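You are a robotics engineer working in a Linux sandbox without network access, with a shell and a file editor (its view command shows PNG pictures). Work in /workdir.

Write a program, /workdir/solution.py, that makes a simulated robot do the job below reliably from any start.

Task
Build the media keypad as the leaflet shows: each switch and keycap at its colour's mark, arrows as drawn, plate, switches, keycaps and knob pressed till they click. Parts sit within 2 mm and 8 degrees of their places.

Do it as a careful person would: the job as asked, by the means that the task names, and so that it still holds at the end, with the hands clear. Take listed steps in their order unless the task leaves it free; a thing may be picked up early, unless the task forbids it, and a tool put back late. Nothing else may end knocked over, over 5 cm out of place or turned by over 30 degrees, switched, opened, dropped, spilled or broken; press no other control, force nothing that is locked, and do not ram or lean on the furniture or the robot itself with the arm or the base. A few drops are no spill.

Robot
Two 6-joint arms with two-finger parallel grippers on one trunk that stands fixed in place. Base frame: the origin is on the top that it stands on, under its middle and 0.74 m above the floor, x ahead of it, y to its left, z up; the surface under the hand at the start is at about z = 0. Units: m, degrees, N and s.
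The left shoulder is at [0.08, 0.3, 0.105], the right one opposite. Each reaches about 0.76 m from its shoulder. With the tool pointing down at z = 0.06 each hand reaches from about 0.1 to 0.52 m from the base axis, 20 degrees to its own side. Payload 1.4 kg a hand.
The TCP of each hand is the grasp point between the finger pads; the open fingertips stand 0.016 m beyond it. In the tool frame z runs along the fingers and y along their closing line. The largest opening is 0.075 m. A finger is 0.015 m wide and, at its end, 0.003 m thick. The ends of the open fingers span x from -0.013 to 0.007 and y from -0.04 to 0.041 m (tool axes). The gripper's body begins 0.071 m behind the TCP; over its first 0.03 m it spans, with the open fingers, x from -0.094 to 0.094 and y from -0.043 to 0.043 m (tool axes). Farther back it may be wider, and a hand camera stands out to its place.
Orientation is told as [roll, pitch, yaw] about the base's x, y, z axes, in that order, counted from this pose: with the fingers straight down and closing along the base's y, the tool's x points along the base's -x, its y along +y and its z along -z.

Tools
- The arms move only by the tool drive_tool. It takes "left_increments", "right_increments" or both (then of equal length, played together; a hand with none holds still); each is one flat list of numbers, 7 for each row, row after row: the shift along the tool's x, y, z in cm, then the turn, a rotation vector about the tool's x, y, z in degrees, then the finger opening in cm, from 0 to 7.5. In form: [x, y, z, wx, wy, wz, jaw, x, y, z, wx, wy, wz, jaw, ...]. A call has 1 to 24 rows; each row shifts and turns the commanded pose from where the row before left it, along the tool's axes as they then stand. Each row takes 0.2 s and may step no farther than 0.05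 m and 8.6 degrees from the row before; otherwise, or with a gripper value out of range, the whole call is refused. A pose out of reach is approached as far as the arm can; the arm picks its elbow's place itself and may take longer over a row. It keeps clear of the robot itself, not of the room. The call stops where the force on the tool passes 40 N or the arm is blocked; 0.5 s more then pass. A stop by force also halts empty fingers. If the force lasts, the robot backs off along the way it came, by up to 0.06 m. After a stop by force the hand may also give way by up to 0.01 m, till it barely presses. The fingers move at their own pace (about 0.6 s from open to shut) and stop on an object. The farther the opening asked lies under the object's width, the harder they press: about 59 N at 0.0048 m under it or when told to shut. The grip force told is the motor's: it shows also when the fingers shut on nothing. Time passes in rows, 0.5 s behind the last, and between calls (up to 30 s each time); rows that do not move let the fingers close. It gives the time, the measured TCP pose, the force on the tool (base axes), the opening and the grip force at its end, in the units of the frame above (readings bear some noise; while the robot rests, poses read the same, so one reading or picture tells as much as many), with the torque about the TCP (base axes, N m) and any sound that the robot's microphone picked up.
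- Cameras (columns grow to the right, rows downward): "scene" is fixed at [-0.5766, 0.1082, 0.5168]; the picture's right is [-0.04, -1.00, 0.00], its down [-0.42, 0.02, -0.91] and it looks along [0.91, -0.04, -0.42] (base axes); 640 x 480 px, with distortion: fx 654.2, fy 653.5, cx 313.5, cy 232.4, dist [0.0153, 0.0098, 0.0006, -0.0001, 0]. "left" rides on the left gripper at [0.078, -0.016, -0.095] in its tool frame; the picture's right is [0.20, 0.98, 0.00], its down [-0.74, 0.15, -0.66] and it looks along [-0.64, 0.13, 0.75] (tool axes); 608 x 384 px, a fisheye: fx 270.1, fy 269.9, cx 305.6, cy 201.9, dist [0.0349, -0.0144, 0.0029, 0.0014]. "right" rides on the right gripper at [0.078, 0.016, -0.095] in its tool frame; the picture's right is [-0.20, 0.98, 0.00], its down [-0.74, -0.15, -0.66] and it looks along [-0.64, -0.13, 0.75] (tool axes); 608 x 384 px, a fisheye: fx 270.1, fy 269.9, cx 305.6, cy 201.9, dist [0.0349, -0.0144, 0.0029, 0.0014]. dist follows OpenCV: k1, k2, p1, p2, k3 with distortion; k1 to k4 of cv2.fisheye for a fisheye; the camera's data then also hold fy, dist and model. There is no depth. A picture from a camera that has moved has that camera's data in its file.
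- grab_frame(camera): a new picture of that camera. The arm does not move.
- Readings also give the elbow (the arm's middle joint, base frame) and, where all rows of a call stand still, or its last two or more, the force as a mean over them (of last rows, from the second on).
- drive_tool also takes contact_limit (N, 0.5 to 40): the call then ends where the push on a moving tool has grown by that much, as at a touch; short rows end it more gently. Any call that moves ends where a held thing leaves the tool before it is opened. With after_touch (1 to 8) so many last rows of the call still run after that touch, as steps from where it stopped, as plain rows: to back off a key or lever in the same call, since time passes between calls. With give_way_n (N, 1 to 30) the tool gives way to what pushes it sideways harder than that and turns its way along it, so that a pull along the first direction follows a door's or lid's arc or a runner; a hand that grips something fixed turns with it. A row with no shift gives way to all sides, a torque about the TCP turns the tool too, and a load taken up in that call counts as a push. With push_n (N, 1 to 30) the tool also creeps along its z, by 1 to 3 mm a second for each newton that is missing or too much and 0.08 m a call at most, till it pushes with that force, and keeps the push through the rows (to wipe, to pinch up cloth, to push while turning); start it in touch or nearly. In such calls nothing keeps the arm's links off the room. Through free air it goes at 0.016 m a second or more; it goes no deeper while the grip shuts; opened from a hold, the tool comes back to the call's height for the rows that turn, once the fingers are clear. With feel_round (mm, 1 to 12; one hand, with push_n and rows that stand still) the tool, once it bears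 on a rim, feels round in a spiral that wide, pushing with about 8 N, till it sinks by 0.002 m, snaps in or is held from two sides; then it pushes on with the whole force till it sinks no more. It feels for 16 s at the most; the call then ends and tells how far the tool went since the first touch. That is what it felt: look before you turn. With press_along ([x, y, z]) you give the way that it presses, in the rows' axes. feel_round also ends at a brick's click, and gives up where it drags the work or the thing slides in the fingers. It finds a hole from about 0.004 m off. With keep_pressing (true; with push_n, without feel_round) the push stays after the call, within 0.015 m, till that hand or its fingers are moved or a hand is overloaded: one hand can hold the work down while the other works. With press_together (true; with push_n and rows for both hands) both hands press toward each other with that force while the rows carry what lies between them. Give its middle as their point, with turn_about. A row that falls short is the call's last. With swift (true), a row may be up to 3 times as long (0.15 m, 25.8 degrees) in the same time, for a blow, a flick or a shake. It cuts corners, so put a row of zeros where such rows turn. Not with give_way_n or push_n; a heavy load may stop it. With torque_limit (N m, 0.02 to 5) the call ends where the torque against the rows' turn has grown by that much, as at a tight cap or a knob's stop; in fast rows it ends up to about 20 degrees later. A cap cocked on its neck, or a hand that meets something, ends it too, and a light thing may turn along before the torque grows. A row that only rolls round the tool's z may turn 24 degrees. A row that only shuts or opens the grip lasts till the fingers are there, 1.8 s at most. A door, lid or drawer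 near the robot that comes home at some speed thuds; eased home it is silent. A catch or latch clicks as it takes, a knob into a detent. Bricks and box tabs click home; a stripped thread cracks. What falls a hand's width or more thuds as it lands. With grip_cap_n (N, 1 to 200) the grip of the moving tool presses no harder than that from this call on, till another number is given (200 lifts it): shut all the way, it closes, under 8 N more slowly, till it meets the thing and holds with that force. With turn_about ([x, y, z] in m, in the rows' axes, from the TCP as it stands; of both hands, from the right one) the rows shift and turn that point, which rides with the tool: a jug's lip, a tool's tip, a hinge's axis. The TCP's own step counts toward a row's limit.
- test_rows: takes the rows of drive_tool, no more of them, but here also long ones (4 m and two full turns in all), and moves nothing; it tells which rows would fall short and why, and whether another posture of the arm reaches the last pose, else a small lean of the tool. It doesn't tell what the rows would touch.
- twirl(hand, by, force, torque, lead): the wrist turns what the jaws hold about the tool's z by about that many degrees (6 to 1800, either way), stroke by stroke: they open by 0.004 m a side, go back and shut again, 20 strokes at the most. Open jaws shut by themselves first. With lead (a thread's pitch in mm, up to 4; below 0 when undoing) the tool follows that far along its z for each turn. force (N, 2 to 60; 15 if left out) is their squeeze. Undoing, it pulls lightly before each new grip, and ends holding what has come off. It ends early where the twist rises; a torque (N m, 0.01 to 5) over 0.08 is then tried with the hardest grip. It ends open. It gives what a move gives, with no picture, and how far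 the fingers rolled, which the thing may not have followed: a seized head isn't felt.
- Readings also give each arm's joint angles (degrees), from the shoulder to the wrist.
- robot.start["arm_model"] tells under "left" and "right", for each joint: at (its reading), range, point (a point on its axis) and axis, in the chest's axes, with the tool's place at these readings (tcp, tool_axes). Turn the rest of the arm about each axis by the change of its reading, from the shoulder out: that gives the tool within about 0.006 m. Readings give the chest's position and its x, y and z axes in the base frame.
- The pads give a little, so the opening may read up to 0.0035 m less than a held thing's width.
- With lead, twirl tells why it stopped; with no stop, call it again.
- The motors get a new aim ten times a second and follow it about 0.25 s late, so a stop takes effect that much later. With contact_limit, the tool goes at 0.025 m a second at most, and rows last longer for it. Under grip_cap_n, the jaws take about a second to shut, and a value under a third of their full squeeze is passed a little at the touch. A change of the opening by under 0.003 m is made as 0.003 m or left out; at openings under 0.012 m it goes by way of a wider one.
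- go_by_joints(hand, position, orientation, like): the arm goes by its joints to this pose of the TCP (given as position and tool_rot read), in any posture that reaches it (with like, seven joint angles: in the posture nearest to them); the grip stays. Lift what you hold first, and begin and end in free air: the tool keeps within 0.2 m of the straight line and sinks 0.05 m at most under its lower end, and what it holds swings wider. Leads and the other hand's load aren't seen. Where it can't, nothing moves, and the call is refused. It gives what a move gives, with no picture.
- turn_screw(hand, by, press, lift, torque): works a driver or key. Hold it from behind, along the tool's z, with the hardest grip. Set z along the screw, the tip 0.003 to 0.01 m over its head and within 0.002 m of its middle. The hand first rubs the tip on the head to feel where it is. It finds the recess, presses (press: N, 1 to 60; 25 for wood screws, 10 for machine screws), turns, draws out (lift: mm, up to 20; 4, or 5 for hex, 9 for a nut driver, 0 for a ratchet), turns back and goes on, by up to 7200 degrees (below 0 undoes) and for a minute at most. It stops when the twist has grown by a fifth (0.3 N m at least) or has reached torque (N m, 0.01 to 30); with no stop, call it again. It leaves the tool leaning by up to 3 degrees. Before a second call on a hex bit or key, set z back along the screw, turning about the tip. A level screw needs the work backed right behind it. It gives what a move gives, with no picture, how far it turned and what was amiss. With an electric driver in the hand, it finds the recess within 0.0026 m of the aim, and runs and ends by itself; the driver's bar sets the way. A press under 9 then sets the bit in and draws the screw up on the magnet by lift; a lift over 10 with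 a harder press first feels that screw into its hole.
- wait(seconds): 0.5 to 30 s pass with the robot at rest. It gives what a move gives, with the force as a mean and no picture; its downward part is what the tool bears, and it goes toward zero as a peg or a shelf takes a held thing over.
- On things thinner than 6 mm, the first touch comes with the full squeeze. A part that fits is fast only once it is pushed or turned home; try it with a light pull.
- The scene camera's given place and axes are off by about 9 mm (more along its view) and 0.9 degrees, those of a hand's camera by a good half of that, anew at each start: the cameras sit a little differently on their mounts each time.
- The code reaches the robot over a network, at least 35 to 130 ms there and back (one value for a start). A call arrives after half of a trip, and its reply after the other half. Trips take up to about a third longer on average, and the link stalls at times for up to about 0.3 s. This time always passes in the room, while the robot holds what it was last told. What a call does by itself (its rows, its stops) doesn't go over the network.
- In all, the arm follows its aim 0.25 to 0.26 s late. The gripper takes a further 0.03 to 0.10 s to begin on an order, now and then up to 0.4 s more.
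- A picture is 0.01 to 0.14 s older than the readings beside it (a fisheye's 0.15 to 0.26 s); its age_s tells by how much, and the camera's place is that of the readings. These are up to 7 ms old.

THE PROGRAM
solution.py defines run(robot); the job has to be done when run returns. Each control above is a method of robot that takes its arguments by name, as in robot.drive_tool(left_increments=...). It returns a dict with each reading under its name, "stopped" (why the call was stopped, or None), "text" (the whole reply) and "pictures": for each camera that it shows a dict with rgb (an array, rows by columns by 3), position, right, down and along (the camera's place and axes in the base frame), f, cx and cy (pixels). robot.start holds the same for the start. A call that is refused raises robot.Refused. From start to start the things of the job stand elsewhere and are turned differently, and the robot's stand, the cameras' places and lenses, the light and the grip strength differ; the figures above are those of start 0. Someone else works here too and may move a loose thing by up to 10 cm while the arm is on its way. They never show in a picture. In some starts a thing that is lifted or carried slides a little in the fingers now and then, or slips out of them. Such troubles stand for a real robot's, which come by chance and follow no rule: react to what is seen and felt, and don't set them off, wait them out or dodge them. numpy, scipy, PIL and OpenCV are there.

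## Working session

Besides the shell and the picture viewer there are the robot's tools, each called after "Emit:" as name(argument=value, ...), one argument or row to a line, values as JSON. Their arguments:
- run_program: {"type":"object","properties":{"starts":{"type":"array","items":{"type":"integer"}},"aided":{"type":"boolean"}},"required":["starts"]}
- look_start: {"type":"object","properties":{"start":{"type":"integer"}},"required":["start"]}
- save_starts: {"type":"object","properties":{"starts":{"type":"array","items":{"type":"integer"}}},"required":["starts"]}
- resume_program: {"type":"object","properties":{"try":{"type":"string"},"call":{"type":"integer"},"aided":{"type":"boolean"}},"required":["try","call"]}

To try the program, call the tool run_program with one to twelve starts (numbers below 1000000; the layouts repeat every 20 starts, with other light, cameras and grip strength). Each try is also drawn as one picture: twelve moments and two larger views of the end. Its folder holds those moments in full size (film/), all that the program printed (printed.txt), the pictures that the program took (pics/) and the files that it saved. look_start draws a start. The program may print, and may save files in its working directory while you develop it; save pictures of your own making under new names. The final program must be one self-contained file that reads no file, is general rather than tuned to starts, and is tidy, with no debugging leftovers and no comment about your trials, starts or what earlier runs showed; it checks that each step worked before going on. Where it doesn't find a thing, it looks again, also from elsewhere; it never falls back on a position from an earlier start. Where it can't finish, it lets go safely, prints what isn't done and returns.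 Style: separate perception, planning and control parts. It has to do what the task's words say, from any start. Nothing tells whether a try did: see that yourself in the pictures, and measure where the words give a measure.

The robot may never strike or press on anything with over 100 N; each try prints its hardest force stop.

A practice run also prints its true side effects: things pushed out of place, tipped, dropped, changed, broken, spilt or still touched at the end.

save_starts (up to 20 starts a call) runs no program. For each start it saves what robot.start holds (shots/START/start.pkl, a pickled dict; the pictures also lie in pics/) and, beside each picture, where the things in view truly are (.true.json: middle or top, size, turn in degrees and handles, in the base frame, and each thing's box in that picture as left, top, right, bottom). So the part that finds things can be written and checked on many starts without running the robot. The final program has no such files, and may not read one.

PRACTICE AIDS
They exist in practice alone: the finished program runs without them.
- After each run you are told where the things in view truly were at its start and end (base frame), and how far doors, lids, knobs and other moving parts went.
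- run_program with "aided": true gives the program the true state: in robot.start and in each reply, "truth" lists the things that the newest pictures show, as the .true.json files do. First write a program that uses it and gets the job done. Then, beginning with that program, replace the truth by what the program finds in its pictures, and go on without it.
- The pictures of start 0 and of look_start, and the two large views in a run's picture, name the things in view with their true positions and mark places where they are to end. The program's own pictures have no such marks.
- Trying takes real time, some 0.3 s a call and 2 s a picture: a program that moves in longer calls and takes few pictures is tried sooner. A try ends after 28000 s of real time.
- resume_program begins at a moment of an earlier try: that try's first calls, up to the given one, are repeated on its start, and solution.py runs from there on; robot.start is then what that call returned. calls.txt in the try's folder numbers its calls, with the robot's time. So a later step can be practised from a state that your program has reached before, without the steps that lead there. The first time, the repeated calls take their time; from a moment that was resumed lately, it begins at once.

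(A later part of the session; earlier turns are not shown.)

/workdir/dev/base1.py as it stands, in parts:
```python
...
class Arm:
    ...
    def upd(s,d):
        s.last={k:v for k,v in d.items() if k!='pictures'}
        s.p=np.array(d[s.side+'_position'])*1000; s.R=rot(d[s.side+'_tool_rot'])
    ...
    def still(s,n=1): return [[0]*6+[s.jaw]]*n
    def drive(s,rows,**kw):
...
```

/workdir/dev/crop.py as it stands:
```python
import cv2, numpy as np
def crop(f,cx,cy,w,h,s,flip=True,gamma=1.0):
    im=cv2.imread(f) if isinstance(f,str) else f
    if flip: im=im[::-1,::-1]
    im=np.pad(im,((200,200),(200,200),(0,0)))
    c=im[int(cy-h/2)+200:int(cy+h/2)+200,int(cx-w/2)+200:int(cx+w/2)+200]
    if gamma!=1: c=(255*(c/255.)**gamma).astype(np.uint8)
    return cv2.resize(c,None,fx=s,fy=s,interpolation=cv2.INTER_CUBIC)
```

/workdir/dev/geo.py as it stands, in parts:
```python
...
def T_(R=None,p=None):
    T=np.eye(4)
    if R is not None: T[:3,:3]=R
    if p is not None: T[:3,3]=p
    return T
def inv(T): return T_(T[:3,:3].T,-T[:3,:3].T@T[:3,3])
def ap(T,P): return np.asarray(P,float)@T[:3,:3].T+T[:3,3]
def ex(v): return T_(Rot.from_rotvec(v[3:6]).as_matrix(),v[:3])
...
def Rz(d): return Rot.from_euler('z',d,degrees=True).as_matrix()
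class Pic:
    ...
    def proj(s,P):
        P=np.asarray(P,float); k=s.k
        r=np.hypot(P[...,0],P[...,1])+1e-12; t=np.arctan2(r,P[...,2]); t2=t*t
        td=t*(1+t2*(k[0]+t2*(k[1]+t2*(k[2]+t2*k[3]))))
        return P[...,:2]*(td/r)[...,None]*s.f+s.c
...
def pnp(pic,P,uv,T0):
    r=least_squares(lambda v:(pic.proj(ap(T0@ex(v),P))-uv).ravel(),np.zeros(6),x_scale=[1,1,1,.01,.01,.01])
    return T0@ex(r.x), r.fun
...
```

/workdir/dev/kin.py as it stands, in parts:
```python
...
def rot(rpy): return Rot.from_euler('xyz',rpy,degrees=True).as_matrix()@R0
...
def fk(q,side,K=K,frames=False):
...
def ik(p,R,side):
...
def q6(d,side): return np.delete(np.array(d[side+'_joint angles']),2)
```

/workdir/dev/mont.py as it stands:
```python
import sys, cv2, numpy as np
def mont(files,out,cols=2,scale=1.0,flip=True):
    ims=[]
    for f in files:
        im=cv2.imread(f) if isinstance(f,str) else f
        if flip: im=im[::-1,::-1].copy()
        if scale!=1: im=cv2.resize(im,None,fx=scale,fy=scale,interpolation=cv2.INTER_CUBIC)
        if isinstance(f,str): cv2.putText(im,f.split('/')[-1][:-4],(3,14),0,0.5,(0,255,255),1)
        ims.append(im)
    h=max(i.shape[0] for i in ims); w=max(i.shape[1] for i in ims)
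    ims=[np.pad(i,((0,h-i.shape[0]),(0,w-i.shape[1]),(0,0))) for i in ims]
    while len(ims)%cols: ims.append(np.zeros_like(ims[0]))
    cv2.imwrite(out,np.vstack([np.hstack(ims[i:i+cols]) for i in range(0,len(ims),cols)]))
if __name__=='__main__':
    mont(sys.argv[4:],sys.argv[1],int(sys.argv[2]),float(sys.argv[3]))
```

```bash
cd /workdir; cat > dev/fit0.py <<'E'
from geo import *
from kin import *
np.set_printoptions(suppress=True,linewidth=200,precision=2)
PL=dict(L=89,W=26,x0=-63.5,pitch=23,xe=58.5,win=7.2,my=-19,mw=7,mh=3,px=81,py=15,pr=2.8,n0=34.5,n1=46.5,ny=15,wy=0,mx=0,px2=81)
def seg(a,b,step=2.5,trim=1.0):
    a=np.array(a,float); b=np.array(b,float); L=np.linalg.norm(b-a); d=(b-a)/L
    n=max(2,int(round(step))) if step>0 else 0
    t=np.linspace(trim,L-trim,n); return a+t[:,None]*d, np.tile(d,(n,1))
def rect(x0,x1,y0,y1,z,nx,ny,trim=1.3):
    c=[(x0,y0,z),(x1,y0,z),(x1,y1,z),(x0,y1,z)]
    S=[seg(c[i],c[(i+1)%4],(nx,ny)[i%2],trim) for i in range(4)]
    return np.vstack([s[0] for s in S]),np.vstack([s[1] for s in S])
def circ(x,y,r,z,n):
    a=np.arange(n)*2*np.pi/n
    return np.c_[x+r*np.cos(a),y+r*np.sin(a),np.full(n,z)],np.c_[-np.sin(a),np.cos(a),np.zeros(n)]
def plate(g=PL):
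    # edges run with the white face on their left; kind 0 painted, 1 solid
    E=[]
    def add(pd,kind,rev=False): E.append((pd[0],-pd[1] if rev else pd[1],np.full(len(pd[0]),kind)))
    L,W=g['L'],g['W']
    add(seg((-L,-W,0),(L,-W,0),40,6),1); add(seg((L,-W,0),(L,W,0),12,6),1); add(seg((-L,W,0),(-L,-W,0),12,6),1)
    add(seg((L-4,W,0),(g['n1'],W,0),9,2),1); add(seg((g['n0'],W,0),(-L+4,W,0),28,2),1)
    add(seg((g['n1'],W,0),(g['n1'],g['ny'],0),3,2),1); add(seg((g['n1'],g['ny'],0),(g['n0'],g['ny'],0),3,2),1); add(seg((g['n0'],g['ny'],0),(g['n0'],W,0),3,2),1)
    for i in range(6):
        x=g['x0']+i*g['pitch'] if i<5 else g['xe']; w=g['win']
        add(rect(x-w,x+w,g['wy']-w,g['wy']+w,0,5,5,2),1,True)
        if i<5: add(rect(x+g['mx']-g['mw'],x+g['mx']+g['mw'],g['my']-g['mh'],g['my']+g['mh'],0,6,2,2),0,True)
    for x,y in((-g['px'],g['py']),(-g['px'],-g['py']),(g['px2'],0)): add(circ(x,y,g['pr'],0,12),1,True)
    return [np.concatenate([e[i] for e in E]) for i in range(3)]
def finger_mask(pic):
    return None
def measure(pic,chan,T,M,rng,sub=None):
    P,D,kind=M
    out=np.cross(D,[0,0,1.]); eye=inv(T)[:3,3]; v=eye-P; v/=np.linalg.norm(v,axis=1)[:,None]
    ok=(kind==0)|((out*v).sum(1)<0.02)
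    uv=pic.proj(ap(T,P)); t=pic.proj(ap(T,P+0.1*D))-uv; t/=np.linalg.norm(t,axis=1)[:,None]
    n=np.c_[-t[:,1],t[:,0]]; o=pic.proj(ap(T,P+0.1*out))-uv; n*=np.sign((n*o).sum(1))[:,None]
    s=np.arange(-rng-1,rng+1.01,0.25)
    prof=0
    for k in(-1,0,1):
        q=(uv[:,None]+s[None,:,None]*n[:,None]+k*t[:,None]*0.8).astype(np.float32)
        prof=prof+cv2.remap(chan,q[...,0],q[...,1],cv2.INTER_CUBIC)/3
    g=(prof[:,:-6]-prof[:,6:]); sc=s[3:-3]
    j=np.argmax(g*np.exp(-0.5*(sc/(rng*1.2))**2),1); j=np.clip(j,2,len(sc)-3); i=np.arange(len(j))
    a,b,c=g[i,j-2],g[i,j],g[i,j+2]; den=a-2*b+c
    off=sc[j]+np.clip(0.5*(a-c)/np.where(den<-1e-6,den,-1e-6),-1,1)*0.5
    ok&=(b>12)&(b>=a)&(b>=c)&(uv[:,0]>3)&(uv[:,0]<604)&(uv[:,1]>3)&(uv[:,1]<380)&(np.hypot(*(uv-pic.c).T)<290)
    return ok,uv+off[:,None]*n,n,b
def refine(pic,T,M,ranges=(6,4,3,2,1.5,1.5)):
    chan=pic.rgb.astype(np.float32).mean(2); bias=0
    for rng in ranges:
        ok,q,n,b=measure(pic,chan,T,M,rng)
        f=lambda v:((pic.proj(ap(T@ex(v),M[0][ok]))-q[ok])*n[ok]).sum(1)+v[6]*(rng<2.5)
        r=least_squares(f,np.zeros(7),x_scale=[1,1,1,.01,.01,.01,1],loss='cauchy',f_scale=max(0.2,rng/6),max_nfev=10)
        T=T@ex(r.x)
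    return T,(ok,q,n,r.fun,r.x[6])
def coarse(pic,T,M,R=36):
    P,D,kind=M; chan=cv2.GaussianBlur(np.log(pic.rgb.astype(np.float32).mean(2)+20),(0,0),1.5)
    gx=cv2.Sobel(chan,cv2.CV_32F,1,0); gy=cv2.Sobel(chan,cv2.CV_32F,0,1); m=np.hypot(gx,gy)+0.3; gx=np.pad(gx/m,400); gy=np.pad(gy/m,400)
    best=(-9,)
    for yaw in(-6,-3,0,3,6):
      for sc in(0.95,1,1.05):
        T1=T@T_(Rz(yaw)); T1[:3,3]*=sc
        uv=pic.proj(ap(T1,P)); t=pic.proj(ap(T1,P+0.1*D))-uv; t/=np.linalg.norm(t,axis=1)[:,None]; n=np.c_[-t[:,1],t[:,0]]
        u=np.clip(np.round(uv).astype(int),-300,[900,680])+400; S=0
        for (x,y),(a,b) in zip(u[::2],n[::2]): S=S-a*gx[y-R:y+R+1:2,x-R:x+R+1:2]-b*gy[y-R:y+R+1:2,x-R:x+R+1:2]
        j=np.unravel_index(S.argmax(),S.shape)
        if S.max()>best[0]: best=(S.max(),T1,uv+np.array([j[1],j[0]])*2-R)
    return pnp(pic,P[::5],best[2][::5],best[1])[0]
def draw(pic,T,M,info=None,s=2):
    im=cv2.resize(pic.rgb[:,:,::-1],None,fx=s,fy=s,interpolation=cv2.INTER_CUBIC); uv=(pic.proj(ap(T,M[0]))+.5)*s-.5
    for i,p in enumerate(uv): cv2.circle(im,tuple(np.round(p).astype(int)),1,(0,255,0) if info is None or info[0][i] else (0,0,255),-1)
    return im
E
cat > dev/c1.py <<'E'
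import sys; sys.path.insert(0,'dev')
from fit0 import *
from mont import mont
M=plate(); OUT=[]; ims=[]
for s in (5,14,10):
    L=pickle.load(open(f'runs/004_start{s}/log.pkl','rb'))
    t=[x for x in L[0]['truth'] if x['name']=='switch plate'][0]; W=T_(Rz(t['yaw']),[t['centre'][0]*1000,t['centre'][1]*1000,19])
    for e in L[1:]:
        if e['tag'] not in('cal','small'): continue
        pic=Pic(e['pic']); T0=inv(pic.T)@W
        T,info=refine(pic,coarse(pic,T0,M),M)
        E=W@inv(T); d=np.r_[E[:3,3]-pic.T[:3,3],np.degrees(Rot.from_matrix(E[:3,:3]@pic.T[:3,:3].T).as_rotvec())]
        inl=(abs(info[3])<0.5).sum()
        OUT.append(dict(s=s,e=e,T=T,W=W,info=info,inl=inl))
        if e['tag']=='cal':
            if s==5: print(s,e['side'],info[0].sum(),inl,'%.2f b%.2f'%(np.median(abs(info[3])),info[4]),d)
            if len(ims)<4: ims.append(draw(pic,T,M,info))
pickle.dump(OUT,open('dev/cal.pkl','wb'))
mont(ims,'v/a.png',2,0.7)
E
time python3 dev/c1.py
```

```text
5 left 218 216 0.12 b0.04 [-1.14 -9.77 -8.64  0.54 -1.93  2.73]
5 left 192 192 0.09 b0.14 [ 1.68 -6.04 -8.4   1.44 -1.77  2.33]
5 left 177 177 0.10 b0.11 [ 4.59 -3.09 -5.3   0.24 -1.95  2.58]
5 left 170 170 0.07 b0.07 [ 3.35 -6.94 -6.11  0.51 -1.48  2.64]
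5 left 215 212 0.10 b0.09 [ 2.02 -1.3  -7.81  1.05 -2.3   2.24]
5 left 199 197 0.09 b0.10 [ 1.74 -2.74 -7.55  1.37 -1.58  2.43]
5 left 179 178 0.06 b0.05 [ 5.53 -3.33 -4.38 -0.29 -1.44  2.73]
5 left 182 181 0.09 b0.08 [ 3.34 -1.01 -4.07  0.32 -1.99  2.41]
5 left 207 206 0.09 b0.08 [ 3.03 -4.85 -7.83  1.19 -1.01  2.55]
5 left 207 206 0.09 b0.09 [ 3.79  1.44 -5.79  0.53 -1.94  2.69]
5 left 184 184 0.07 b0.10 [ 3.86 -7.9  -4.96  0.16 -1.48  3.01]
5 left 220 219 0.09 b0.14 [-0.57 -6.82 -9.91  1.63 -1.43  2.47]
5 left 219 216 0.09 b0.05 [ -6.06 -11.67  -2.93   1.17  -0.66   2.95]
5 left 231 231 0.09 b0.12 [-12.37  -3.43  -4.61   0.17  -1.73   2.77]
5 left 194 194 0.08 b0.12 [-12.93  -4.82  -1.93   0.89  -1.29   2.39]
5 left 185 183 0.06 b0.06 [-12.37  -5.52  -5.88   0.18  -2.05   2.66]
5 left 191 190 0.08 b0.13 [-13.66  -1.75  -4.76   0.03  -2.05   2.72]
5 left 181 181 0.08 b0.09 [-13.13  -5.68  -2.95   0.62  -1.6    2.49]
5 left 205 202 0.08 b0.05 [-9.81 -8.31 -5.84  0.05 -1.52  2.84]
5 left 199 196 0.07 b0.12 [-12.5   -2.35  -3.89   0.14  -1.67   2.73]
5 left 141 141 0.09 b0.09 [-13.75  -5.05  -1.52   1.28  -1.3    2.25]
5 left 154 152 0.10 b0.11 [-12.69  -5.06  -5.53  -0.19  -1.48   2.76]
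5 left 190 187 0.08 b0.13 [-15.14  -3.78  -4.14   0.25  -2.21   2.42]
5 left 221 214 0.08 b0.04 [ -8.02 -11.62  -4.65   1.12  -1.27   2.5 ]
5 right 212 208 0.08 b-0.00 [ 15.03  -1.79 -10.82  -1.06   0.9   -2.42]
5 right 219 213 0.12 b-0.07 [13.6   0.45 -9.04 -0.66  0.64 -2.38]
5 right 224 219 0.11 b-0.09 [13.2   1.43 -9.02 -0.55  0.33 -2.4 ]
5 right 225 218 0.08 b-0.01 [ 13.01  -0.79 -10.02  -0.8    0.78  -1.97]
5 right 221 218 0.09 b-0.02 [ 7.96  6.01 -7.47 -0.84  0.74 -2.39]
5 right 225 223 0.09 b0.04 [-4.02  5.39 -8.35 -1.43  0.75 -2.6 ]
5 right 219 216 0.10 b-0.06 [ 9.34  4.73 -8.15 -0.72  0.75 -2.  ]
5 right 217 214 0.11 b-0.02 [ 9.8   5.13 -8.07 -1.01  0.76 -2.39]
5 right 130 129 0.05 b-0.01 [ 19.31  15.04 -11.43  -1.25   0.03  -2.33]
5 right 219 215 0.10 b-0.02 [ 13.68  -2.07 -11.25  -1.1    0.84  -2.27]
5 right 218 213 0.08 b0.00 [ 1.29  6.75 -8.74 -1.46  0.77 -2.43]
5 right 210 207 0.11 b-0.06 [-10.04  -3.16 -11.72  -1.66   1.45  -2.6 ]
5 right 213 212 0.08 b0.03 [ -6.15   0.57 -11.19  -1.32   0.26  -2.28]
5 right 218 218 0.07 b0.01 [ -9.52  -6.49 -10.96  -1.94   0.39  -3.16]
5 right 197 195 0.09 b0.04 [ -8.48  -8.94 -14.03  -1.05   0.55  -2.94]
5 right 238 228 0.09 b0.02 [ -9.04  -2.02 -11.11  -1.49   0.8   -2.4 ]
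5 right 222 220 0.08 b0.03 [ -9.91  -7.79 -14.08  -1.37  -0.24  -2.72]
5 right 244 236 0.09 b0.02 [-8.94  1.72 -9.52 -1.62  0.73 -2.3 ]
5 right 224 215 0.13 b0.08 [-6.18  6.55 -9.68 -1.53  0.75 -2.05]
5 right 220 213 0.11 b-0.08 [12.16  1.32 -9.05 -0.56  0.43 -2.01]
5 right 180 175 0.07 b0.00 [  4.78   6.01 -10.21  -1.09   0.52  -2.33]
5 right 210 210 0.08 b0.05 [-11.91   2.25  -6.27  -2.21   0.46  -2.26]
5 right 244 229 0.09 b0.08 [ -8.7   -4.83 -13.99  -1.53  -0.12  -2.67]
5 right 259 249 0.11 b0.06 [ -8.45   1.23 -11.21  -1.46   0.6   -2.26]
real	0m14.701s
user	0m14.042s
sys	0m0.776s
```

View /workdir/v/a.png

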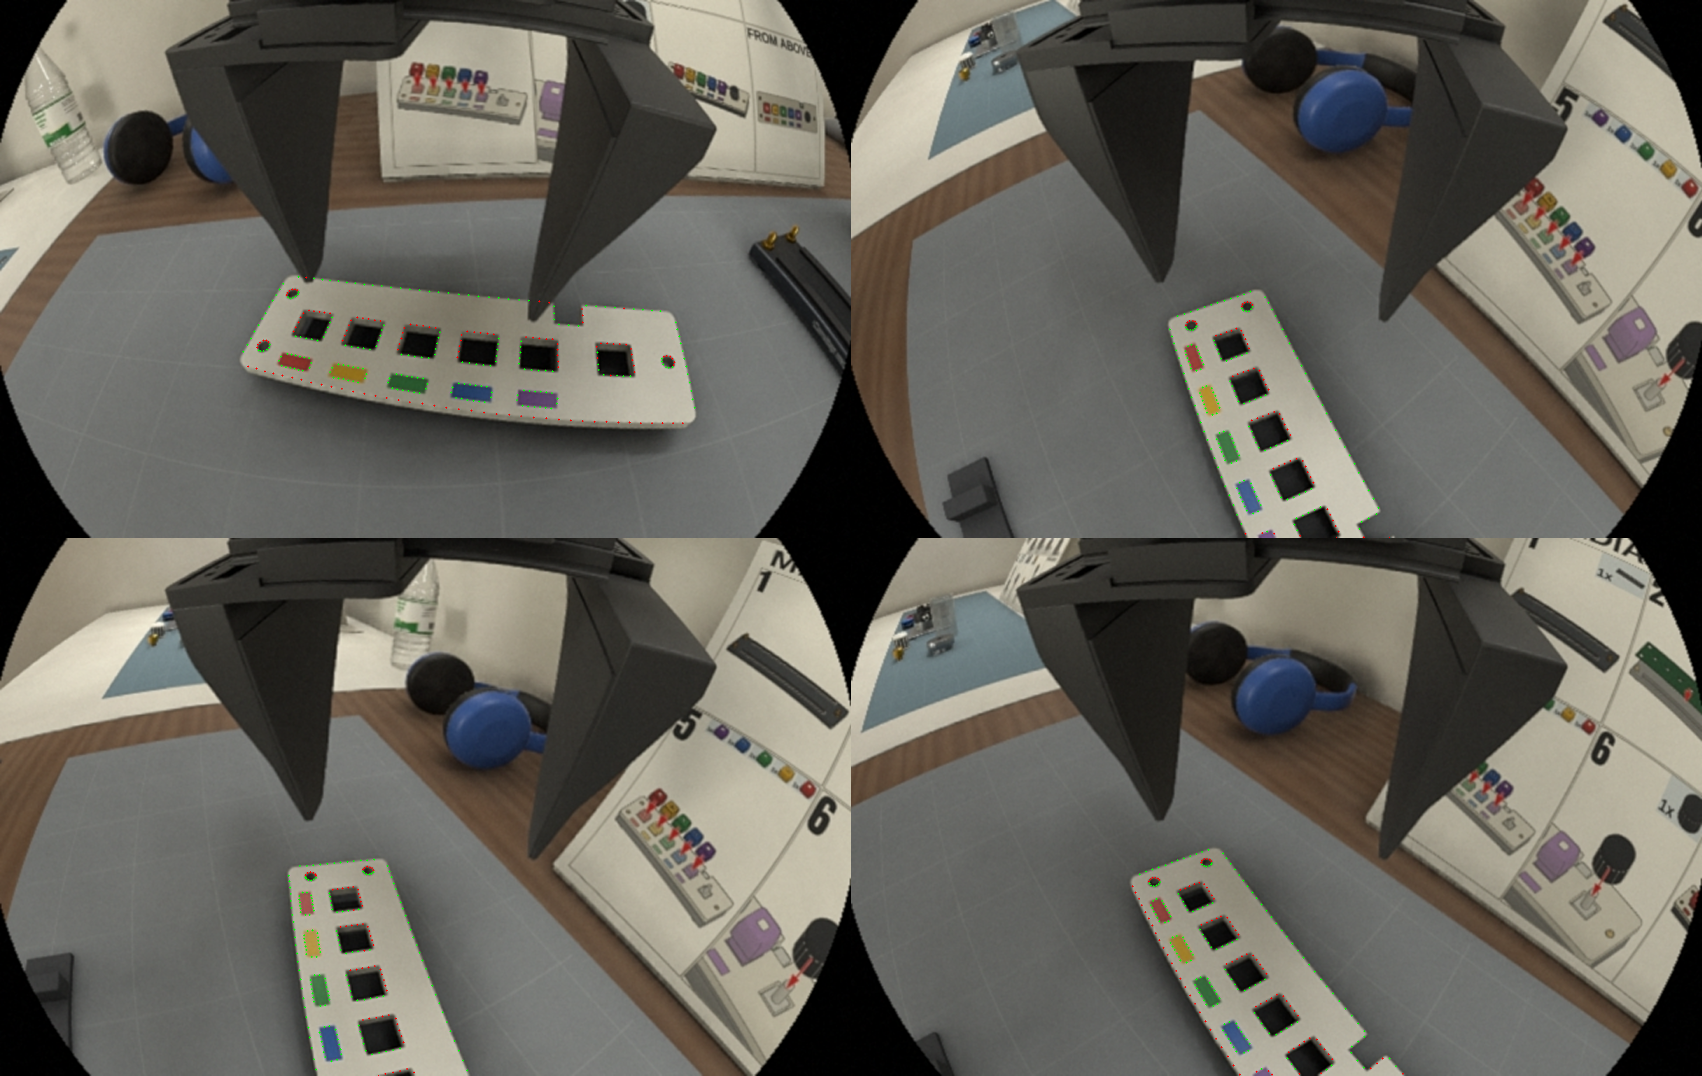

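```bash
cd /workdir; cat > dev/c2.py <<'E'
import sys; sys.path.insert(0,'dev')
from fit0 import *
O=[o for o in pickle.load(open('dev/cal.pkl','rb')) if o['e']['tag']=='cal' and o['inl']>120]
print(len(O))
keys=[k for k in PL if k!='L']; g=dict(PL)
for it in range(2):
    H=0;b=0
    for o in O:
        pic=Pic(o['e']['pic']); M=plate(g); T,info=refine(pic,o['T'],M,(1.5,1.5)); ok,q,n,r,bias=info; o['T']=T
        f=lambda v,gg:((pic.proj(ap(T@ex(v),plate(gg)[0][ok]))-q[ok])*n[ok]).sum(1)+bias
        r0=f(np.zeros(6),g); w=1/(1+(r0/0.2)**2)
        Jp=np.array([(f(np.eye(6)[i]*1e-4,g)-r0)/1e-4 for i in range(6)]+[np.ones(len(r0))]).T
        Jg=[(f(np.zeros(6),{**g,k:g[k]+1e-3})-r0)/1e-3 for k in keys]
        uv=pic.proj(ap(T,M[0][ok])); rad=uv-pic.c
        Jg+= [(rad*n[ok]).sum(1)/100,n[ok][:,0],n[ok][:,1]]
        Jg=np.array(Jg).T
        sw=np.sqrt(w)[:,None]; Jp*=sw; Jg=Jg*sw; rr=r0*sw[:,0]
        Q=np.linalg.qr(Jp)[0]; Jg-=Q@(Q.T@Jg); rr=rr-Q@(Q.T@rr); H=H+Jg.T@Jg; b=b+Jg.T@rr
    d=-np.linalg.solve(H+1e-6*np.eye(len(H)),b); sd=np.sqrt(np.diag(np.linalg.inv(H)))*0.15
    for k,x in zip(keys,d): g[k]=round(g[k]+x,2)
    print({k:float(v) for k,v in g.items()},d[-3:],sd)
E
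python3 dev/c2.py
cat > dev/c3.py <<'E'
import sys; sys.path.insert(0,'dev')
from fit0 import *
O=pickle.load(open('dev/cal.pkl','rb'))
def read_pose(e):
    s=e['side']; return T_(rot(e['read'][s+'_tool_rot']),np.array(e['read'][s+'_position'])*1000)
def grav(q,side):
    T,P,A=fk(q,side,frames=True)
    masses=[((P[1]+P[2])/2,1.2,1),((P[2]+P[3])/2,1.0,2),(P[3],0.45,3),(P[4],0.4,4),(ap(T,[-30,0,-110]),0.7,5)]
    return np.array([sum(np.cross(m[0]-P[j],[0,0,-9.81*m[1]])@A[j] for m in masses if m[2]>=j)/1000 for j in range(6)])
for key in [(5,'left'),(5,'right'),(14,'left'),(10,'left')]:
    D=[o for o in O if (o['s'],o['e']['side'])==key and o['inl']>120 and o['e']['tag']=='cal']; side=key[1]
    for o in D:
        pic=Pic(o['e']['pic']); Tr=read_pose(o['e']); o['M']=inv(Tr)@pic.T; o['q']=ik(Tr[:3,3],Tr[:3,:3],side); o['g']=grav(o['q'],side); o['Tr']=Tr
        o['lag']=ik(o['e']['cp'],o['e']['cR'],side)-o['q']
    def res(v,mode):
        out=[]
        for o in D:
            dq=v[:6].copy()
            if mode>=1: dq+=v[15:21]*o['g']
            if mode>=2: dq+=v[21:27]*np.tanh(o['lag']/0.15)
            C=fk(o['q']+dq,side)@o['M']@ex(np.r_[v[6:9],np.radians(v[9:12])])
            W=T_(Rz(v[14]))@T_(o['W'][:3,:3]); W[:3,3]=o['W'][:3,3]+[v[12],v[13],0]
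            e=lg(inv(W)@C@o['T']); out.append(np.r_[e[:3],np.degrees(e[3:])*2])
        return np.r_[np.ravel(out),v[12:15]/0.3*0.5,v[:6]*0.05,v[6:12]*0.05,v[15:]*0.1]
    for mode in(0,1,2):
        r=least_squares(res,np.zeros(27),args=(mode,)); v=r.x
        print(key,mode,'rms',np.sqrt((r.fun[:len(D)*6].reshape(-1,6)**2).mean(0))/[1,1,1,2,2,2],'dq',v[:6],'cam',v[6:12],'g',v[15:21],'bl',v[21:])
    print('  mean grav',np.mean([o['g'] for o in D],0))
E
python3 dev/c3.py
```

```text
96
{'L': 89.0, 'W': 26.0, 'x0': -63.95, 'pitch': 23.03, 'xe': 58.16, 'win': 7.24, 'my': -19.01, 'mw': 7.04, 'mh': 3.03, 'px': 81.08, 'py': 15.01, 'pr': 2.84, 'n0': 34.14, 'n1': 46.19, 'ny': 15.0, 'wy': 0.0, 'mx': -0.0, 'px2': 81.07} [ 0.12  0.13 -0.54] [0.01 0.01 0.   0.01 0.01 0.   0.01 0.01 0.02 0.01 0.01 0.01 0.02 0.01 0.   0.   0.02 0.06 0.13 0.18]
{'L': 89.0, 'W': 26.0, 'x0': -64.05, 'pitch': 23.03, 'xe': 57.98, 'win': 7.24, 'my': -19.0, 'mw': 7.04, 'mh': 3.02, 'px': 81.08, 'py': 15.01, 'pr': 2.85, 'n0': 34.04, 'n1': 46.1, 'ny': 15.01, 'wy': 0.0, 'mx': -0.0, 'px2': 81.09} [ 0.15  0.07 -0.38] [0.01 0.01 0.   0.01 0.01 0.   0.01 0.01 0.01 0.01 0.01 0.01 0.02 0.01 0.   0.   0.01 0.05 0.13 0.17]
(5, 'left') 0 rms [0.83 0.62 0.83 0.25 0.25 0.14] dq [ 0.99 -0.81  1.42 -1.44  1.47  4.32] cam [ 0.87  0.3   6.01 -0.01 -0.76  1.03] g [0. 0. 0. 0. 0. 0.] bl [0. 0. 0. 0. 0. 0.]
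(5, 'left') 1 rms [0.74 0.5  0.7  0.18 0.24 0.14] dq [ 1.02 -2.36 -0.11 -0.8   1.48  2.9 ] cam [-1.9  -2.68  8.53  0.15  0.19  0.  ] g [0.   0.13 0.22 0.78 2.9  2.7 ] bl [0. 0. 0. 0. 0. 0.]
(5, 'left') 2 rms [0.47 0.37 0.68 0.18 0.23 0.08] dq [ 1.04 -2.44  0.24 -0.89  1.51  3.82] cam [-0.15 -2.13  8.23  0.19 -0.33  0.63] g [-0.    0.15  0.16  0.69  3.74  1.46] bl [-0.12 -0.02  0.03 -0.01  0.04 -0.04]
  mean grav [ 0.    8.86  5.1   0.04 -0.   -0.  ]
(5, 'right') 0 rms [4.19 1.69 0.92 0.36 0.25 0.27] dq [-0.76  0.9   0.8  -0.36  0.3   6.58] cam [-5.28  4.44  6.06  0.16  4.2  -4.48] g [0. 0. 0. 0. 0. 0.] bl [0. 0. 0. 0. 0. 0.]
(5, 'right') 1 rms [3.98 1.71 0.72 0.37 0.3  0.27] dq [-0.72  2.67  2.39  0.25  0.38  5.87] cam [-3.84  0.9   9.22  0.11  3.77 -3.93] g [ 0.   -0.16 -0.54  3.32  0.79  5.96] bl [0. 0. 0. 0. 0. 0.]
(5, 'right') 2 rms [3.74 0.96 0.6  0.36 0.32 0.3 ] dq [-0.76  2.29  2.33  0.27  0.41  3.76] cam [ 0.76  0.22  9.11  0.02  2.43 -2.31] g [-0.   -0.11 -0.58  4.03 -0.26  5.63] bl [-0.3  -0.08 -0.08  0.01 -0.14 -0.07]
  mean grav [ 0.   10.63  5.2   0.17 -0.03  0.  ]
(14, 'left') 0 rms [1.23 1.1  0.8  0.27 0.26 0.18] dq [ 0.49  1.73 -1.82  1.93  1.2   0.24] cam [ 4.26 -0.66  0.85  0.24 -0.62  1.45] g [0. 0. 0. 0. 0. 0.] bl [0. 0. 0. 0. 0. 0.]
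(14, 'left') 1 rms [0.92 0.6  0.4  0.3  0.28 0.19] dq [0.47 4.14 1.11 2.28 1.13 0.52] cam [ 4.59 -1.14  1.62  0.12 -0.63  1.74] g [-0.   -0.44 -0.68  1.57 -2.61  4.55] bl [0. 0. 0. 0. 0. 0.]
(14, 'left') 2 rms [0.87 0.56 0.4  0.28 0.26 0.14] dq [ 0.49  4.02 -0.02  2.35  1.15  1.17] cam [ 5.95 -1.34  1.8   0.13 -1.07  2.26] g [ 0.   -0.41 -0.48  1.24 -2.02  3.22] bl [-0.15  0.03  0.04 -0.03  0.01 -0.1 ]
  mean grav [ 0.    4.74  4.97 -0.02 -0.04 -0.  ]
(10, 'left') 0 rms [0.54 0.55 0.76 0.23 0.16 0.16] dq [ 1.28 -1.85  2.62 -3.08  1.59  0.7 ] cam [-1.24  0.83 -3.5  -0.32 -0.06  0.66] g [0. 0. 0. 0. 0. 0.] bl [0. 0. 0. 0. 0. 0.]
(10, 'left') 1 rms [0.52 0.35 0.3  0.2  0.17 0.16] dq [ 1.35 -3.21  4.55 -2.11  1.7   0.41] cam [-1.8  -2.49 -0.58 -0.28  0.12  0.34] g [-0.    0.17 -0.53  1.78  2.2   1.4 ] bl [0. 0. 0. 0. 0. 0.]
(10, 'left') 2 rms [0.31 0.33 0.31 0.2  0.17 0.1 ] dq [ 1.34 -3.19  4.12 -2.27  1.7   0.03] cam [-2.49 -1.87 -1.04 -0.27  0.33  0.12] g [-0.    0.18 -0.41  1.59  2.61  0.46] bl [-0.12  0.   -0.01 -0.01 -0.02  0.  ]
  mean grav [ 0.    6.    4.98 -0.02 -0.04 -0.  ]
```

```bash
cd /workdir; sed -i 's/^PL=.*/PL=dict(L=89,W=26,x0=-64,pitch=23,xe=58,win=7.25,my=-19,mw=7.03,mh=3.02,px=81,py=15,pr=2.85,n0=34,n1=46,ny=15,wy=0,mx=0,px2=81)/' dev/fit0.py; python3 dev/c1.py >/dev/null
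cat > dev/c4.py <<'E'
import sys; sys.path.insert(0,'dev')
exec(open('dev/c3.py').read().split('for key in')[0])
import itertools
terms=dict(grav=6,lag=6,gain=6,base=3,link=6,sin=12,axis=8)
def fk2(q,side,e):
    s=1 if side=='right' else -1
    X=lambda a,d:T_(Rot.from_rotvec(np.radians(d)*np.eye(3)[a]).as_matrix())
    L=e.get('link',np.zeros(6)); A=e.get('axis',np.zeros(8)); B=e.get('base',np.zeros(3))
    T=T_(None,[60,-s*300,B[2]])@X(0,B[0])@X(1,B[1])@X(2,s*q[0])@T_(None,[20,L[0],105])@X(0,A[0])@X(1,q[1])@T_(None,[0,0,264+L[1]])@X(0,A[1])@X(2,A[2])@X(1,q[2]-13.77)@T_(None,[0,0,252.25+L[2]])@X(0,A[3])@X(2,A[4])@X(1,q[3]+13.77)@T_(None,[0,0,74.5+L[3]])@X(2,A[5])@X(0,s*(q[4]-90))@X(1,A[6])@T_(None,[L[4],L[5],0])@X(2,s*q[5])@T_(None,[44,0,165.9])
    return T
for key in [(5,'left'),(5,'right'),(14,'left'),(10,'left')]:
    D=[o for o in O if (o['s'],o['e']['side'])==key and o['inl']>135 and o['e']['tag']=='cal']; side=key[1]
    for o in D:
        pic=Pic(o['e']['pic']); Tr=read_pose(o['e']); o['M']=inv(Tr)@pic.T; o['q']=ik(Tr[:3,3],Tr[:3,:3],side); o['g']=grav(o['q'],side); o['Tr']=Tr
        o['lag']=ik(o['e']['cp'],o['e']['cR'],side)-o['q']
    qm=np.mean([o['q'] for o in D],0); gm=np.mean([o['g'] for o in D],0)
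    def split(v,mode):
        e={};i=15
        for m in mode: e[m]=v[i:i+terms[m]]; i+=terms[m]
        return e
    def res(v,mode):
        out=[]; e=split(v,mode)
        for o in D:
            dq=v[:6].copy()
            if 'grav' in e: dq+=e['grav']*(o['g']-gm)
            if 'lag' in e: dq+=e['lag']*np.tanh(o['lag']/0.15)
            if 'gain' in e: dq+=e['gain']*np.radians(o['q']-qm)
            C=fk2(o['q']+dq,side,e)@o['M']@ex(np.r_[v[6:9],np.radians(v[9:12])])
            W=T_(Rz(v[14]))@T_(o['W'][:3,:3]); W[:3,3]=o['W'][:3,3]+[v[12],v[13],0]
            r=lg(inv(W)@C@o['T']); out.append(np.r_[r[:3],np.degrees(r[3:])*3])
        return np.r_[np.ravel(out),v[12:15]/0.3*0.5,v[:6]*0.05,v[6:9]*0.05,v[9:12]*0.5,v[15:]*0.05]
    for mode in[(),('grav',),('gain',),('axis',),('link',),('base',),('lag',),('gain','lag')]:
        r=least_squares(res,np.zeros(15+sum(terms[m] for m in mode)),args=(mode,),method='lm'); v=r.x
        print(key,len(D),mode,'rms',np.sqrt((r.fun[:len(D)*6].reshape(-1,6)**2).mean(0))/[1,1,1,3,3,3],*(('dq',v[:6],'cam',v[6:12]) if mode in((),('gain','lag')) else ()),v[15:])
    if key==(5,'left'):
        S=[o for o in O if (o['s'],o['e']['side'])==key and o['e']['tag']=='small']
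        A0=None
        for o in S:
            Tr=read_pose(o['e']); M=inv(Tr)@Pic(o['e']['pic']).T; Tt=o['W']@inv(o['T'])@inv(M)
            if A0 is None: A0=Tr,Tt
            a=lg(inv(A0[0])@Tr); b=lg(inv(A0[1])@Tt); print(a[:3],b[:3]-a[:3],np.degrees(b[3:]-a[3:]))
E
time python3 dev/c4.py
```

```text
(5, 'left') 24 () rms [0.79 0.67 0.74 0.17 0.11 0.14] dq [ 0.84 -1.07  1.72 -1.66  1.29  3.13] cam [-1.66 -0.02  6.11  0.    0.07  0.19] []
(5, 'left') 24 ('grav',) rms [0.72 0.52 0.55 0.17 0.12 0.13] [0.   0.13 0.29 0.48 1.92 4.49]
(5, 'left') 24 ('gain',) rms [0.7  0.56 0.64 0.16 0.1  0.14] [ 0.3   0.05 -0.74 -1.   -0.58 -0.05]
(5, 'left') 24 ('axis',) rms [0.66 0.63 0.7  0.17 0.12 0.14] [ 0.72 -0.33  1.14 -0.04 -1.01  1.14 -0.31  0.  ]
(5, 'left') 24 ('link',) rms [0.65 0.53 0.65 0.16 0.11 0.13] [-2.98 -4.88 -2.37 -4.46  1.89 -0.1 ]
(5, 'left') 24 ('base',) rms [0.72 0.43 0.47 0.15 0.13 0.15] [-0.03 -0.99 -7.39]
(5, 'left') 24 ('lag',) rms [0.65 0.6  0.74 0.16 0.09 0.07] [-0.13 -0.   -0.02 -0.07 -0.05 -0.03]
(5, 'left') 24 ('gain', 'lag') rms [0.45 0.41 0.6  0.16 0.11 0.1 ] dq [ 0.87 -1.3   1.59 -1.29  1.3   3.16] cam [-1.53 -1.68  7.59 -0.05  0.08  0.16] [ 0.62  0.2  -0.68 -0.75 -0.72 -0.07 -0.14 -0.01  0.03 -0.03  0.02 -0.04]
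[0. 0. 0.] [0. 0. 0.] [0. 0. 0.]
[0.09 0.87 0.1 ] [-0.3   0.13  0.02] [ 0.06 -0.04  0.01]
[-0.77  1.52  0.04] [-0.32  0.02  0.17] [ 0.03 -0.06  0.  ]
[-1.6   2.67  0.54] [-0.01 -0.31  0.03] [ 0.07  0.   -0.02]
[-1.66  2.75  0.44] [-0.45 -0.15 -0.01] [ 0.03 -0.06 -0.01]
[-1.83  2.75  0.15] [-0.42 -0.26  0.06] [ 0.04 -0.07  0.  ]
[-1.79  2.66  0.06] [-0.46 -0.15  0.08] [ 0.03 -0.05 -0.02]
[-1.15  2.36  0.72] [-0.41  0.1   0.05] [ 0.05 -0.06 -0.03]
[-0.83  1.98  1.22] [-0.21  0.69 -0.13] [ 0.04  0.01 -0.08]
[-0.9   1.71  1.26] [-0.07  0.91 -0.16] [ 0.04  0.01 -0.11]
[0.44 1.6  2.42] [-0.04  0.87  0.43] [ 0.03 -0.01 -0.09]
[1.55 0.47 4.83] [0.26 1.56 0.19] [-0.    0.   -0.16]
[ 2.78 -0.18  5.65] [0.54 1.83 0.13] [-0.    0.04 -0.21]
[2.69 0.35 5.61] [0.27 1.34 0.1 ] [ 0.01  0.04 -0.15]
[3.56 0.05 5.53] [0.23 1.16 0.1 ] [-0.04  0.04 -0.15]
[4.42 0.11 5.92] [0.26 0.67 0.28] [-0.02  0.08 -0.08]
[5.37 0.67 5.85] [-0.15  0.44  0.45] [-0.02  0.06 -0.  ]
[5.74 0.89 5.99] [-0.21  0.28  0.41] [-0.02  0.04  0.02]
[5.72 0.54 6.02] [-0.13  0.65  0.43] [-0.03  0.03 -0.02]
[5.48 0.16 6.09] [0.14 1.01 0.26] [-0.03 -0.   -0.06]
[ 4.45 -0.23  5.65] [0.3  1.43 0.14] [-0.    0.   -0.12]
[ 3.59 -0.65  4.68] [0.4  1.45 0.08] [-0.01 -0.01 -0.18]
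[ 2.59 -0.57  3.99] [ 0.44  2.02 -0.1 ] [-0.04 -0.04 -0.23]
[ 2.59 -0.57  3.99] [ 0.36  1.97 -0.17] [-0.03  0.01 -0.24]
[ 2.02 -1.71  4.27] [ 0.55  1.84 -0.09] [-0.04 -0.07 -0.22]
[ 1.93 -1.77  4.19] [ 0.52  1.82 -0.13] [-0.06 -0.02 -0.24]
(5, 'right') 23 () rms [0.78 1.08 0.92 0.18 0.15 0.24] dq [-0.53  0.59  0.29  0.83  0.67  1.7 ] cam [ 4.87  1.46 10.02 -0.01  0.3  -0.04] []
(5, 'right') 23 ('grav',) rms [0.81 1.08 0.78 0.17 0.14 0.24] [ 0.   -0.14 -0.44  0.65  0.6   0.42]
(5, 'right') 23 ('gain',) rms [0.72 1.04 0.79 0.16 0.12 0.23] [-1.61 -1.17 -0.74 -0.68 -0.56  0.11]
(5, 'right') 23 ('axis',) rms [0.67 0.94 0.89 0.17 0.11 0.23] [-1.97  0.34 -0.35  0.07  0.7  -0.9   0.78  0.  ]
(5, 'right') 23 ('link',) rms [0.71 1.09 0.77 0.17 0.14 0.24] [ 2.1  -2.97  0.44 -0.58 -5.38  1.42]
(5, 'right') 23 ('base',) rms [0.67 0.99 0.42 0.16 0.11 0.22] [-1.73 -0.01 -0.69]
(5, 'right') 23 ('lag',) rms [0.46 0.67 0.81 0.17 0.15 0.2 ] [-0.17 -0.07 -0.06 -0.04 -0.03 -0.11]
(5, 'right') 23 ('gain', 'lag') rms [0.36 0.65 0.69 0.15 0.12 0.18] dq [-0.58  0.76  0.2   0.8   0.72  1.55] cam [ 5.43  2.59 10.03 -0.09  0.27  0.04] [-1.39 -1.17 -0.88 -0.86 -0.54  0.07 -0.17 -0.06 -0.05 -0.01 -0.   -0.09]
(14, 'left') 24 () rms [1.15 1.1  0.77 0.24 0.13 0.18] dq [ 0.33  1.46 -1.61  1.78  1.15 -1.37] cam [ 1.44 -1.23  0.58  0.16  0.2   0.28] []
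(14, 'left') 24 ('grav',) rms [0.93 0.62 0.39 0.25 0.16 0.18] [ 0.   -0.32 -0.23  0.93 -2.3   8.62]
(14, 'left') 24 ('gain',) rms [0.51 0.63 0.29 0.22 0.1  0.22] [-1.63 -1.81  0.73 -0.17  0.03  0.21]
(14, 'left') 24 ('axis',) rms [0.88 1.07 0.83 0.23 0.12 0.15] [ 1.99  0.83  0.99  0.75 -1.66  0.68 -0.22  0.  ]
(14, 'left') 24 ('link',) rms [0.8  0.86 0.57 0.24 0.12 0.18] [-1.08 14.27  8.21 -0.67 -1.61  0.79]
(14, 'left') 24 ('base',) rms [1.   1.15 0.67 0.23 0.12 0.17] [ 0.72  0.2  -1.59]
(14, 'left') 24 ('lag',) rms [0.97 0.89 0.73 0.23 0.13 0.12] [-0.16 -0.04  0.08 -0.06  0.03 -0.1 ]
(14, 'left') 24 ('gain', 'lag') rms [0.49 0.57 0.3  0.22 0.11 0.19] dq [ 0.24  1.77 -1.87  1.84  1.13 -1.27] cam [ 1.65 -0.43  1.07  0.13  0.3   0.38] [-1.51 -1.93  0.61 -0.05 -0.05  0.22 -0.11  0.03  0.02 -0.03  0.02 -0.03]
(10, 'left') 24 () rms [0.55 0.54 0.71 0.17 0.08 0.17] dq [ 1.02 -2.09  2.82 -3.25  1.35  0.07] cam [-2.2   0.65 -3.6  -0.32  0.24  0.23] []
(10, 'left') 24 ('grav',) rms [0.56 0.37 0.26 0.19 0.1  0.16] [ 0.    0.18 -0.17  1.16  1.22  3.59]
(10, 'left') 24 ('gain',) rms [0.5  0.48 0.38 0.19 0.09 0.17] [ 0.36  0.78 -0.5  -1.04 -0.32 -0.16]
(10, 'left') 24 ('axis',) rms [0.53 0.53 0.71 0.17 0.11 0.13] [ 0.67  0.58 -0.43  0.67 -0.39 -0.33  0.16  0.  ]
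(10, 'left') 24 ('link',) rms [0.5  0.42 0.48 0.17 0.08 0.17] [ 3.2  -7.18 -5.03 -6.34  1.67 -1.56]
(10, 'left') 24 ('base',) rms [0.56 0.44 0.64 0.17 0.11 0.17] [-0.19 -0.87 -3.9 ]
(10, 'left') 24 ('lag',) rms [0.42 0.56 0.62 0.17 0.08 0.06] [-0.13  0.04 -0.01 -0.05 -0.05 -0.04]
(10, 'left') 24 ('gain', 'lag') rms [0.22 0.43 0.4  0.18 0.09 0.1 ] dq [ 1.08 -2.23  2.42 -2.69  1.39  0.04] cam [-2.35 -1.27 -2.   -0.39  0.24  0.19] [ 0.74  0.71 -0.61 -0.85 -0.34 -0.11 -0.16  0.    0.01 -0.04 -0.05 -0.05]
real	0m23.166s
user	0m23.244s
sys	0m0.080s
```

```bash
cd /workdir; cat > dev/e3.py <<'E'
def run(robot):
    A=Arm(robot,'left'); A.verbose=False; REC=[]
    def rec(tag): REC.append((tag,A.last['time'],ik(A.cp,A.cR,'left'),ik(A.p,A.R,'left'),q6(A.last,'left'),A.cp.copy(),A.p.copy(),A.last['left_contact_force']))
    def gbj(p,r):
        d=robot.go_by_joints(hand='left',position=[float(x)/1000 for x in p],orientation=[float(x) for x in r]); A.upd(d); A.cp=np.array(p,float); A.cR=rot(r); rec('gbj'); return d
    def qrows(qs):
        rows=[]
        for q in qs:
            T=fk(q,'left'); rows+=A.rows(T[:3,3],T[:3,:3],n=1)
        return rows
    try:
        d=gbj([300,100,80],[0,0,-30])
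        for i in range(4): A.upd(robot.wait(seconds=1)); rec('wait')
        for i in range(4): A.drive(A.still(1)); rec('still')
        q0=ik(A.cp,A.cR,'left')
        for j in (0,1,2,3,4,5):
            for k in list(range(1,9))+list(range(7,-9,-1))+list(range(-7,1)):
                q=q0.copy(); q[j]+=k*0.2; A.drive(qrows([q])); rec('ramp%d'%j)
        rng=np.random.default_rng(0)
        for n,amp in((10,1.5),(20,1.5),(20,2.5)):
          for i in range(5):
            q=q0+rng.normal(size=6)*2; A.drive(qrows([q])); rec('step')
            a=np.array([.4,1,1,.6,.6,.7])*amp
            A.drive(qrows([q+a*(1-k//2/(n/2))*(-1)**(k//2) for k in range(n)]+[q])); rec('dither%d_%.1f'%(n,amp))
        for i in range(5):
            gbj(np.array([300,100,80])+rng.normal(size=3)*3,[0,0,-30])
    finally: pickle.dump(REC,open('log.pkl','wb'))
E
cat dev/kin.py dev/base1.py dev/e3.py > solution.py
python3 - <<'E'
import sys; sys.path.insert(0,'dev')
from crop import *; import pickle
rows=[]
for s,side in((5,'left'),(5,'right'),(10,'left')):
    L=[e for e in pickle.load(open(f'runs/004_start{s}/log.pkl','rb')) if e['tag']=='jaw' and e['side']==side]
    rows.append(np.hstack([crop(L[i]['pic']['rgb'][:,:,::-1],304,150,260,200,2,gamma=.6) for i in(7,3,6)]))
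cv2.imwrite('v/a.png',np.vstack(rows))
E
```

```text
(no output)
```

Emit:
run_program(
  starts=[14],
)

```text
start 14: the program crashed; ended at 185 s after 208 calls; force stops 0; side effects: none; picture: runs/005_start14/film.png
truly, at the start (base frame, m): keypad case middle [0.254, 0.052, 0.012], turned -174.0 degrees; circuit board middle [0.251, 0.199, 0.02], turned 88.0 degrees; switch plate middle [0.308, 0.268, 0.016], turned -79.0 degrees; red key switch middle [0.356, -0.239, 0.014], turned -98.0 degrees; yellow key switch middle [0.371, -0.138, 0.014], turned -98.0 degrees; green key switch middle [0.179, -0.302, 0.009], turned 79.0 degrees; blue key switch middle [0.182, -0.032, 0.009], turned 18.0 degrees; purple key switch middle [0.361, -0.205, 0.014], turned -98.0 degrees; red keycap middle [0.249, -0.129, 0.006], turned -17.0 degrees; yellow keycap middle [0.163, -0.184, 0.006], turned -105.0 degrees; green keycap middle [0.305, -0.157, 0.006], turned 15.0 degrees; blue keycap middle [0.365, -0.357, 0.006], turned 163.0 degrees; purple keycap middle [0.244, -0.196, 0.006], turned -128.0 degrees; volume knob middle [0.247, -0.028, 0.008], turned 63.0 degrees; plate rest middle [0.308, 0.268, 0.007], turned -79.0 degrees; switch holder middle [0.361, -0.205, 0.004], turned -98.0 degrees
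truly, at the end (base frame, m): keypad case middle [0.254, 0.052, 0.012], turned -174.0 degrees; circuit board middle [0.251, 0.199, 0.02], turned 88.0 degrees; switch plate middle [0.308, 0.268, 0.016], turned -79.0 degrees; red key switch middle [0.356, -0.239, 0.014], turned -98.0 degrees; yellow key switch middle [0.371, -0.138, 0.014], turned -98.0 degrees; green key switch middle [0.179, -0.302, 0.009], turned 79.0 degrees; blue key switch middle [0.182, -0.032, 0.009], turned 18.0 degrees; purple key switch middle [0.361, -0.205, 0.014], turned -98.0 degrees; red keycap middle [0.249, -0.129, 0.006], turned -17.0 degrees; yellow keycap middle [0.163, -0.184, 0.006], turned -105.0 degrees; green keycap middle [0.305, -0.157, 0.006], turned 15.0 degrees; blue keycap middle [0.365, -0.357, 0.006], turned 163.0 degrees; purple keycap middle [0.244, -0.196, 0.006], turned -128.0 degrees; volume knob middle [0.247, -0.028, 0.008], turned 63.0 degrees; switch holder middle [0.361, -0.205, 0.004], turned -98.0 degrees; plate rest middle [0.308, 0.268, 0.007], turned -79.0 degrees
Traceback (most recent call last):
  File "solution.py", line 97, in run
    q=q0+rng.normal(size=6)*2; A.drive(qrows([q])); rec('step')
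                               ~~~~~~~^^^^^^^^^^^^
  File "solution.py", line 58, in drive
    d=s.r.drive_tool(**{s.side+'_increments':flat},**kw); s.upd(d)
Refused: row 1 steps farther than a row can; nothing moved
```

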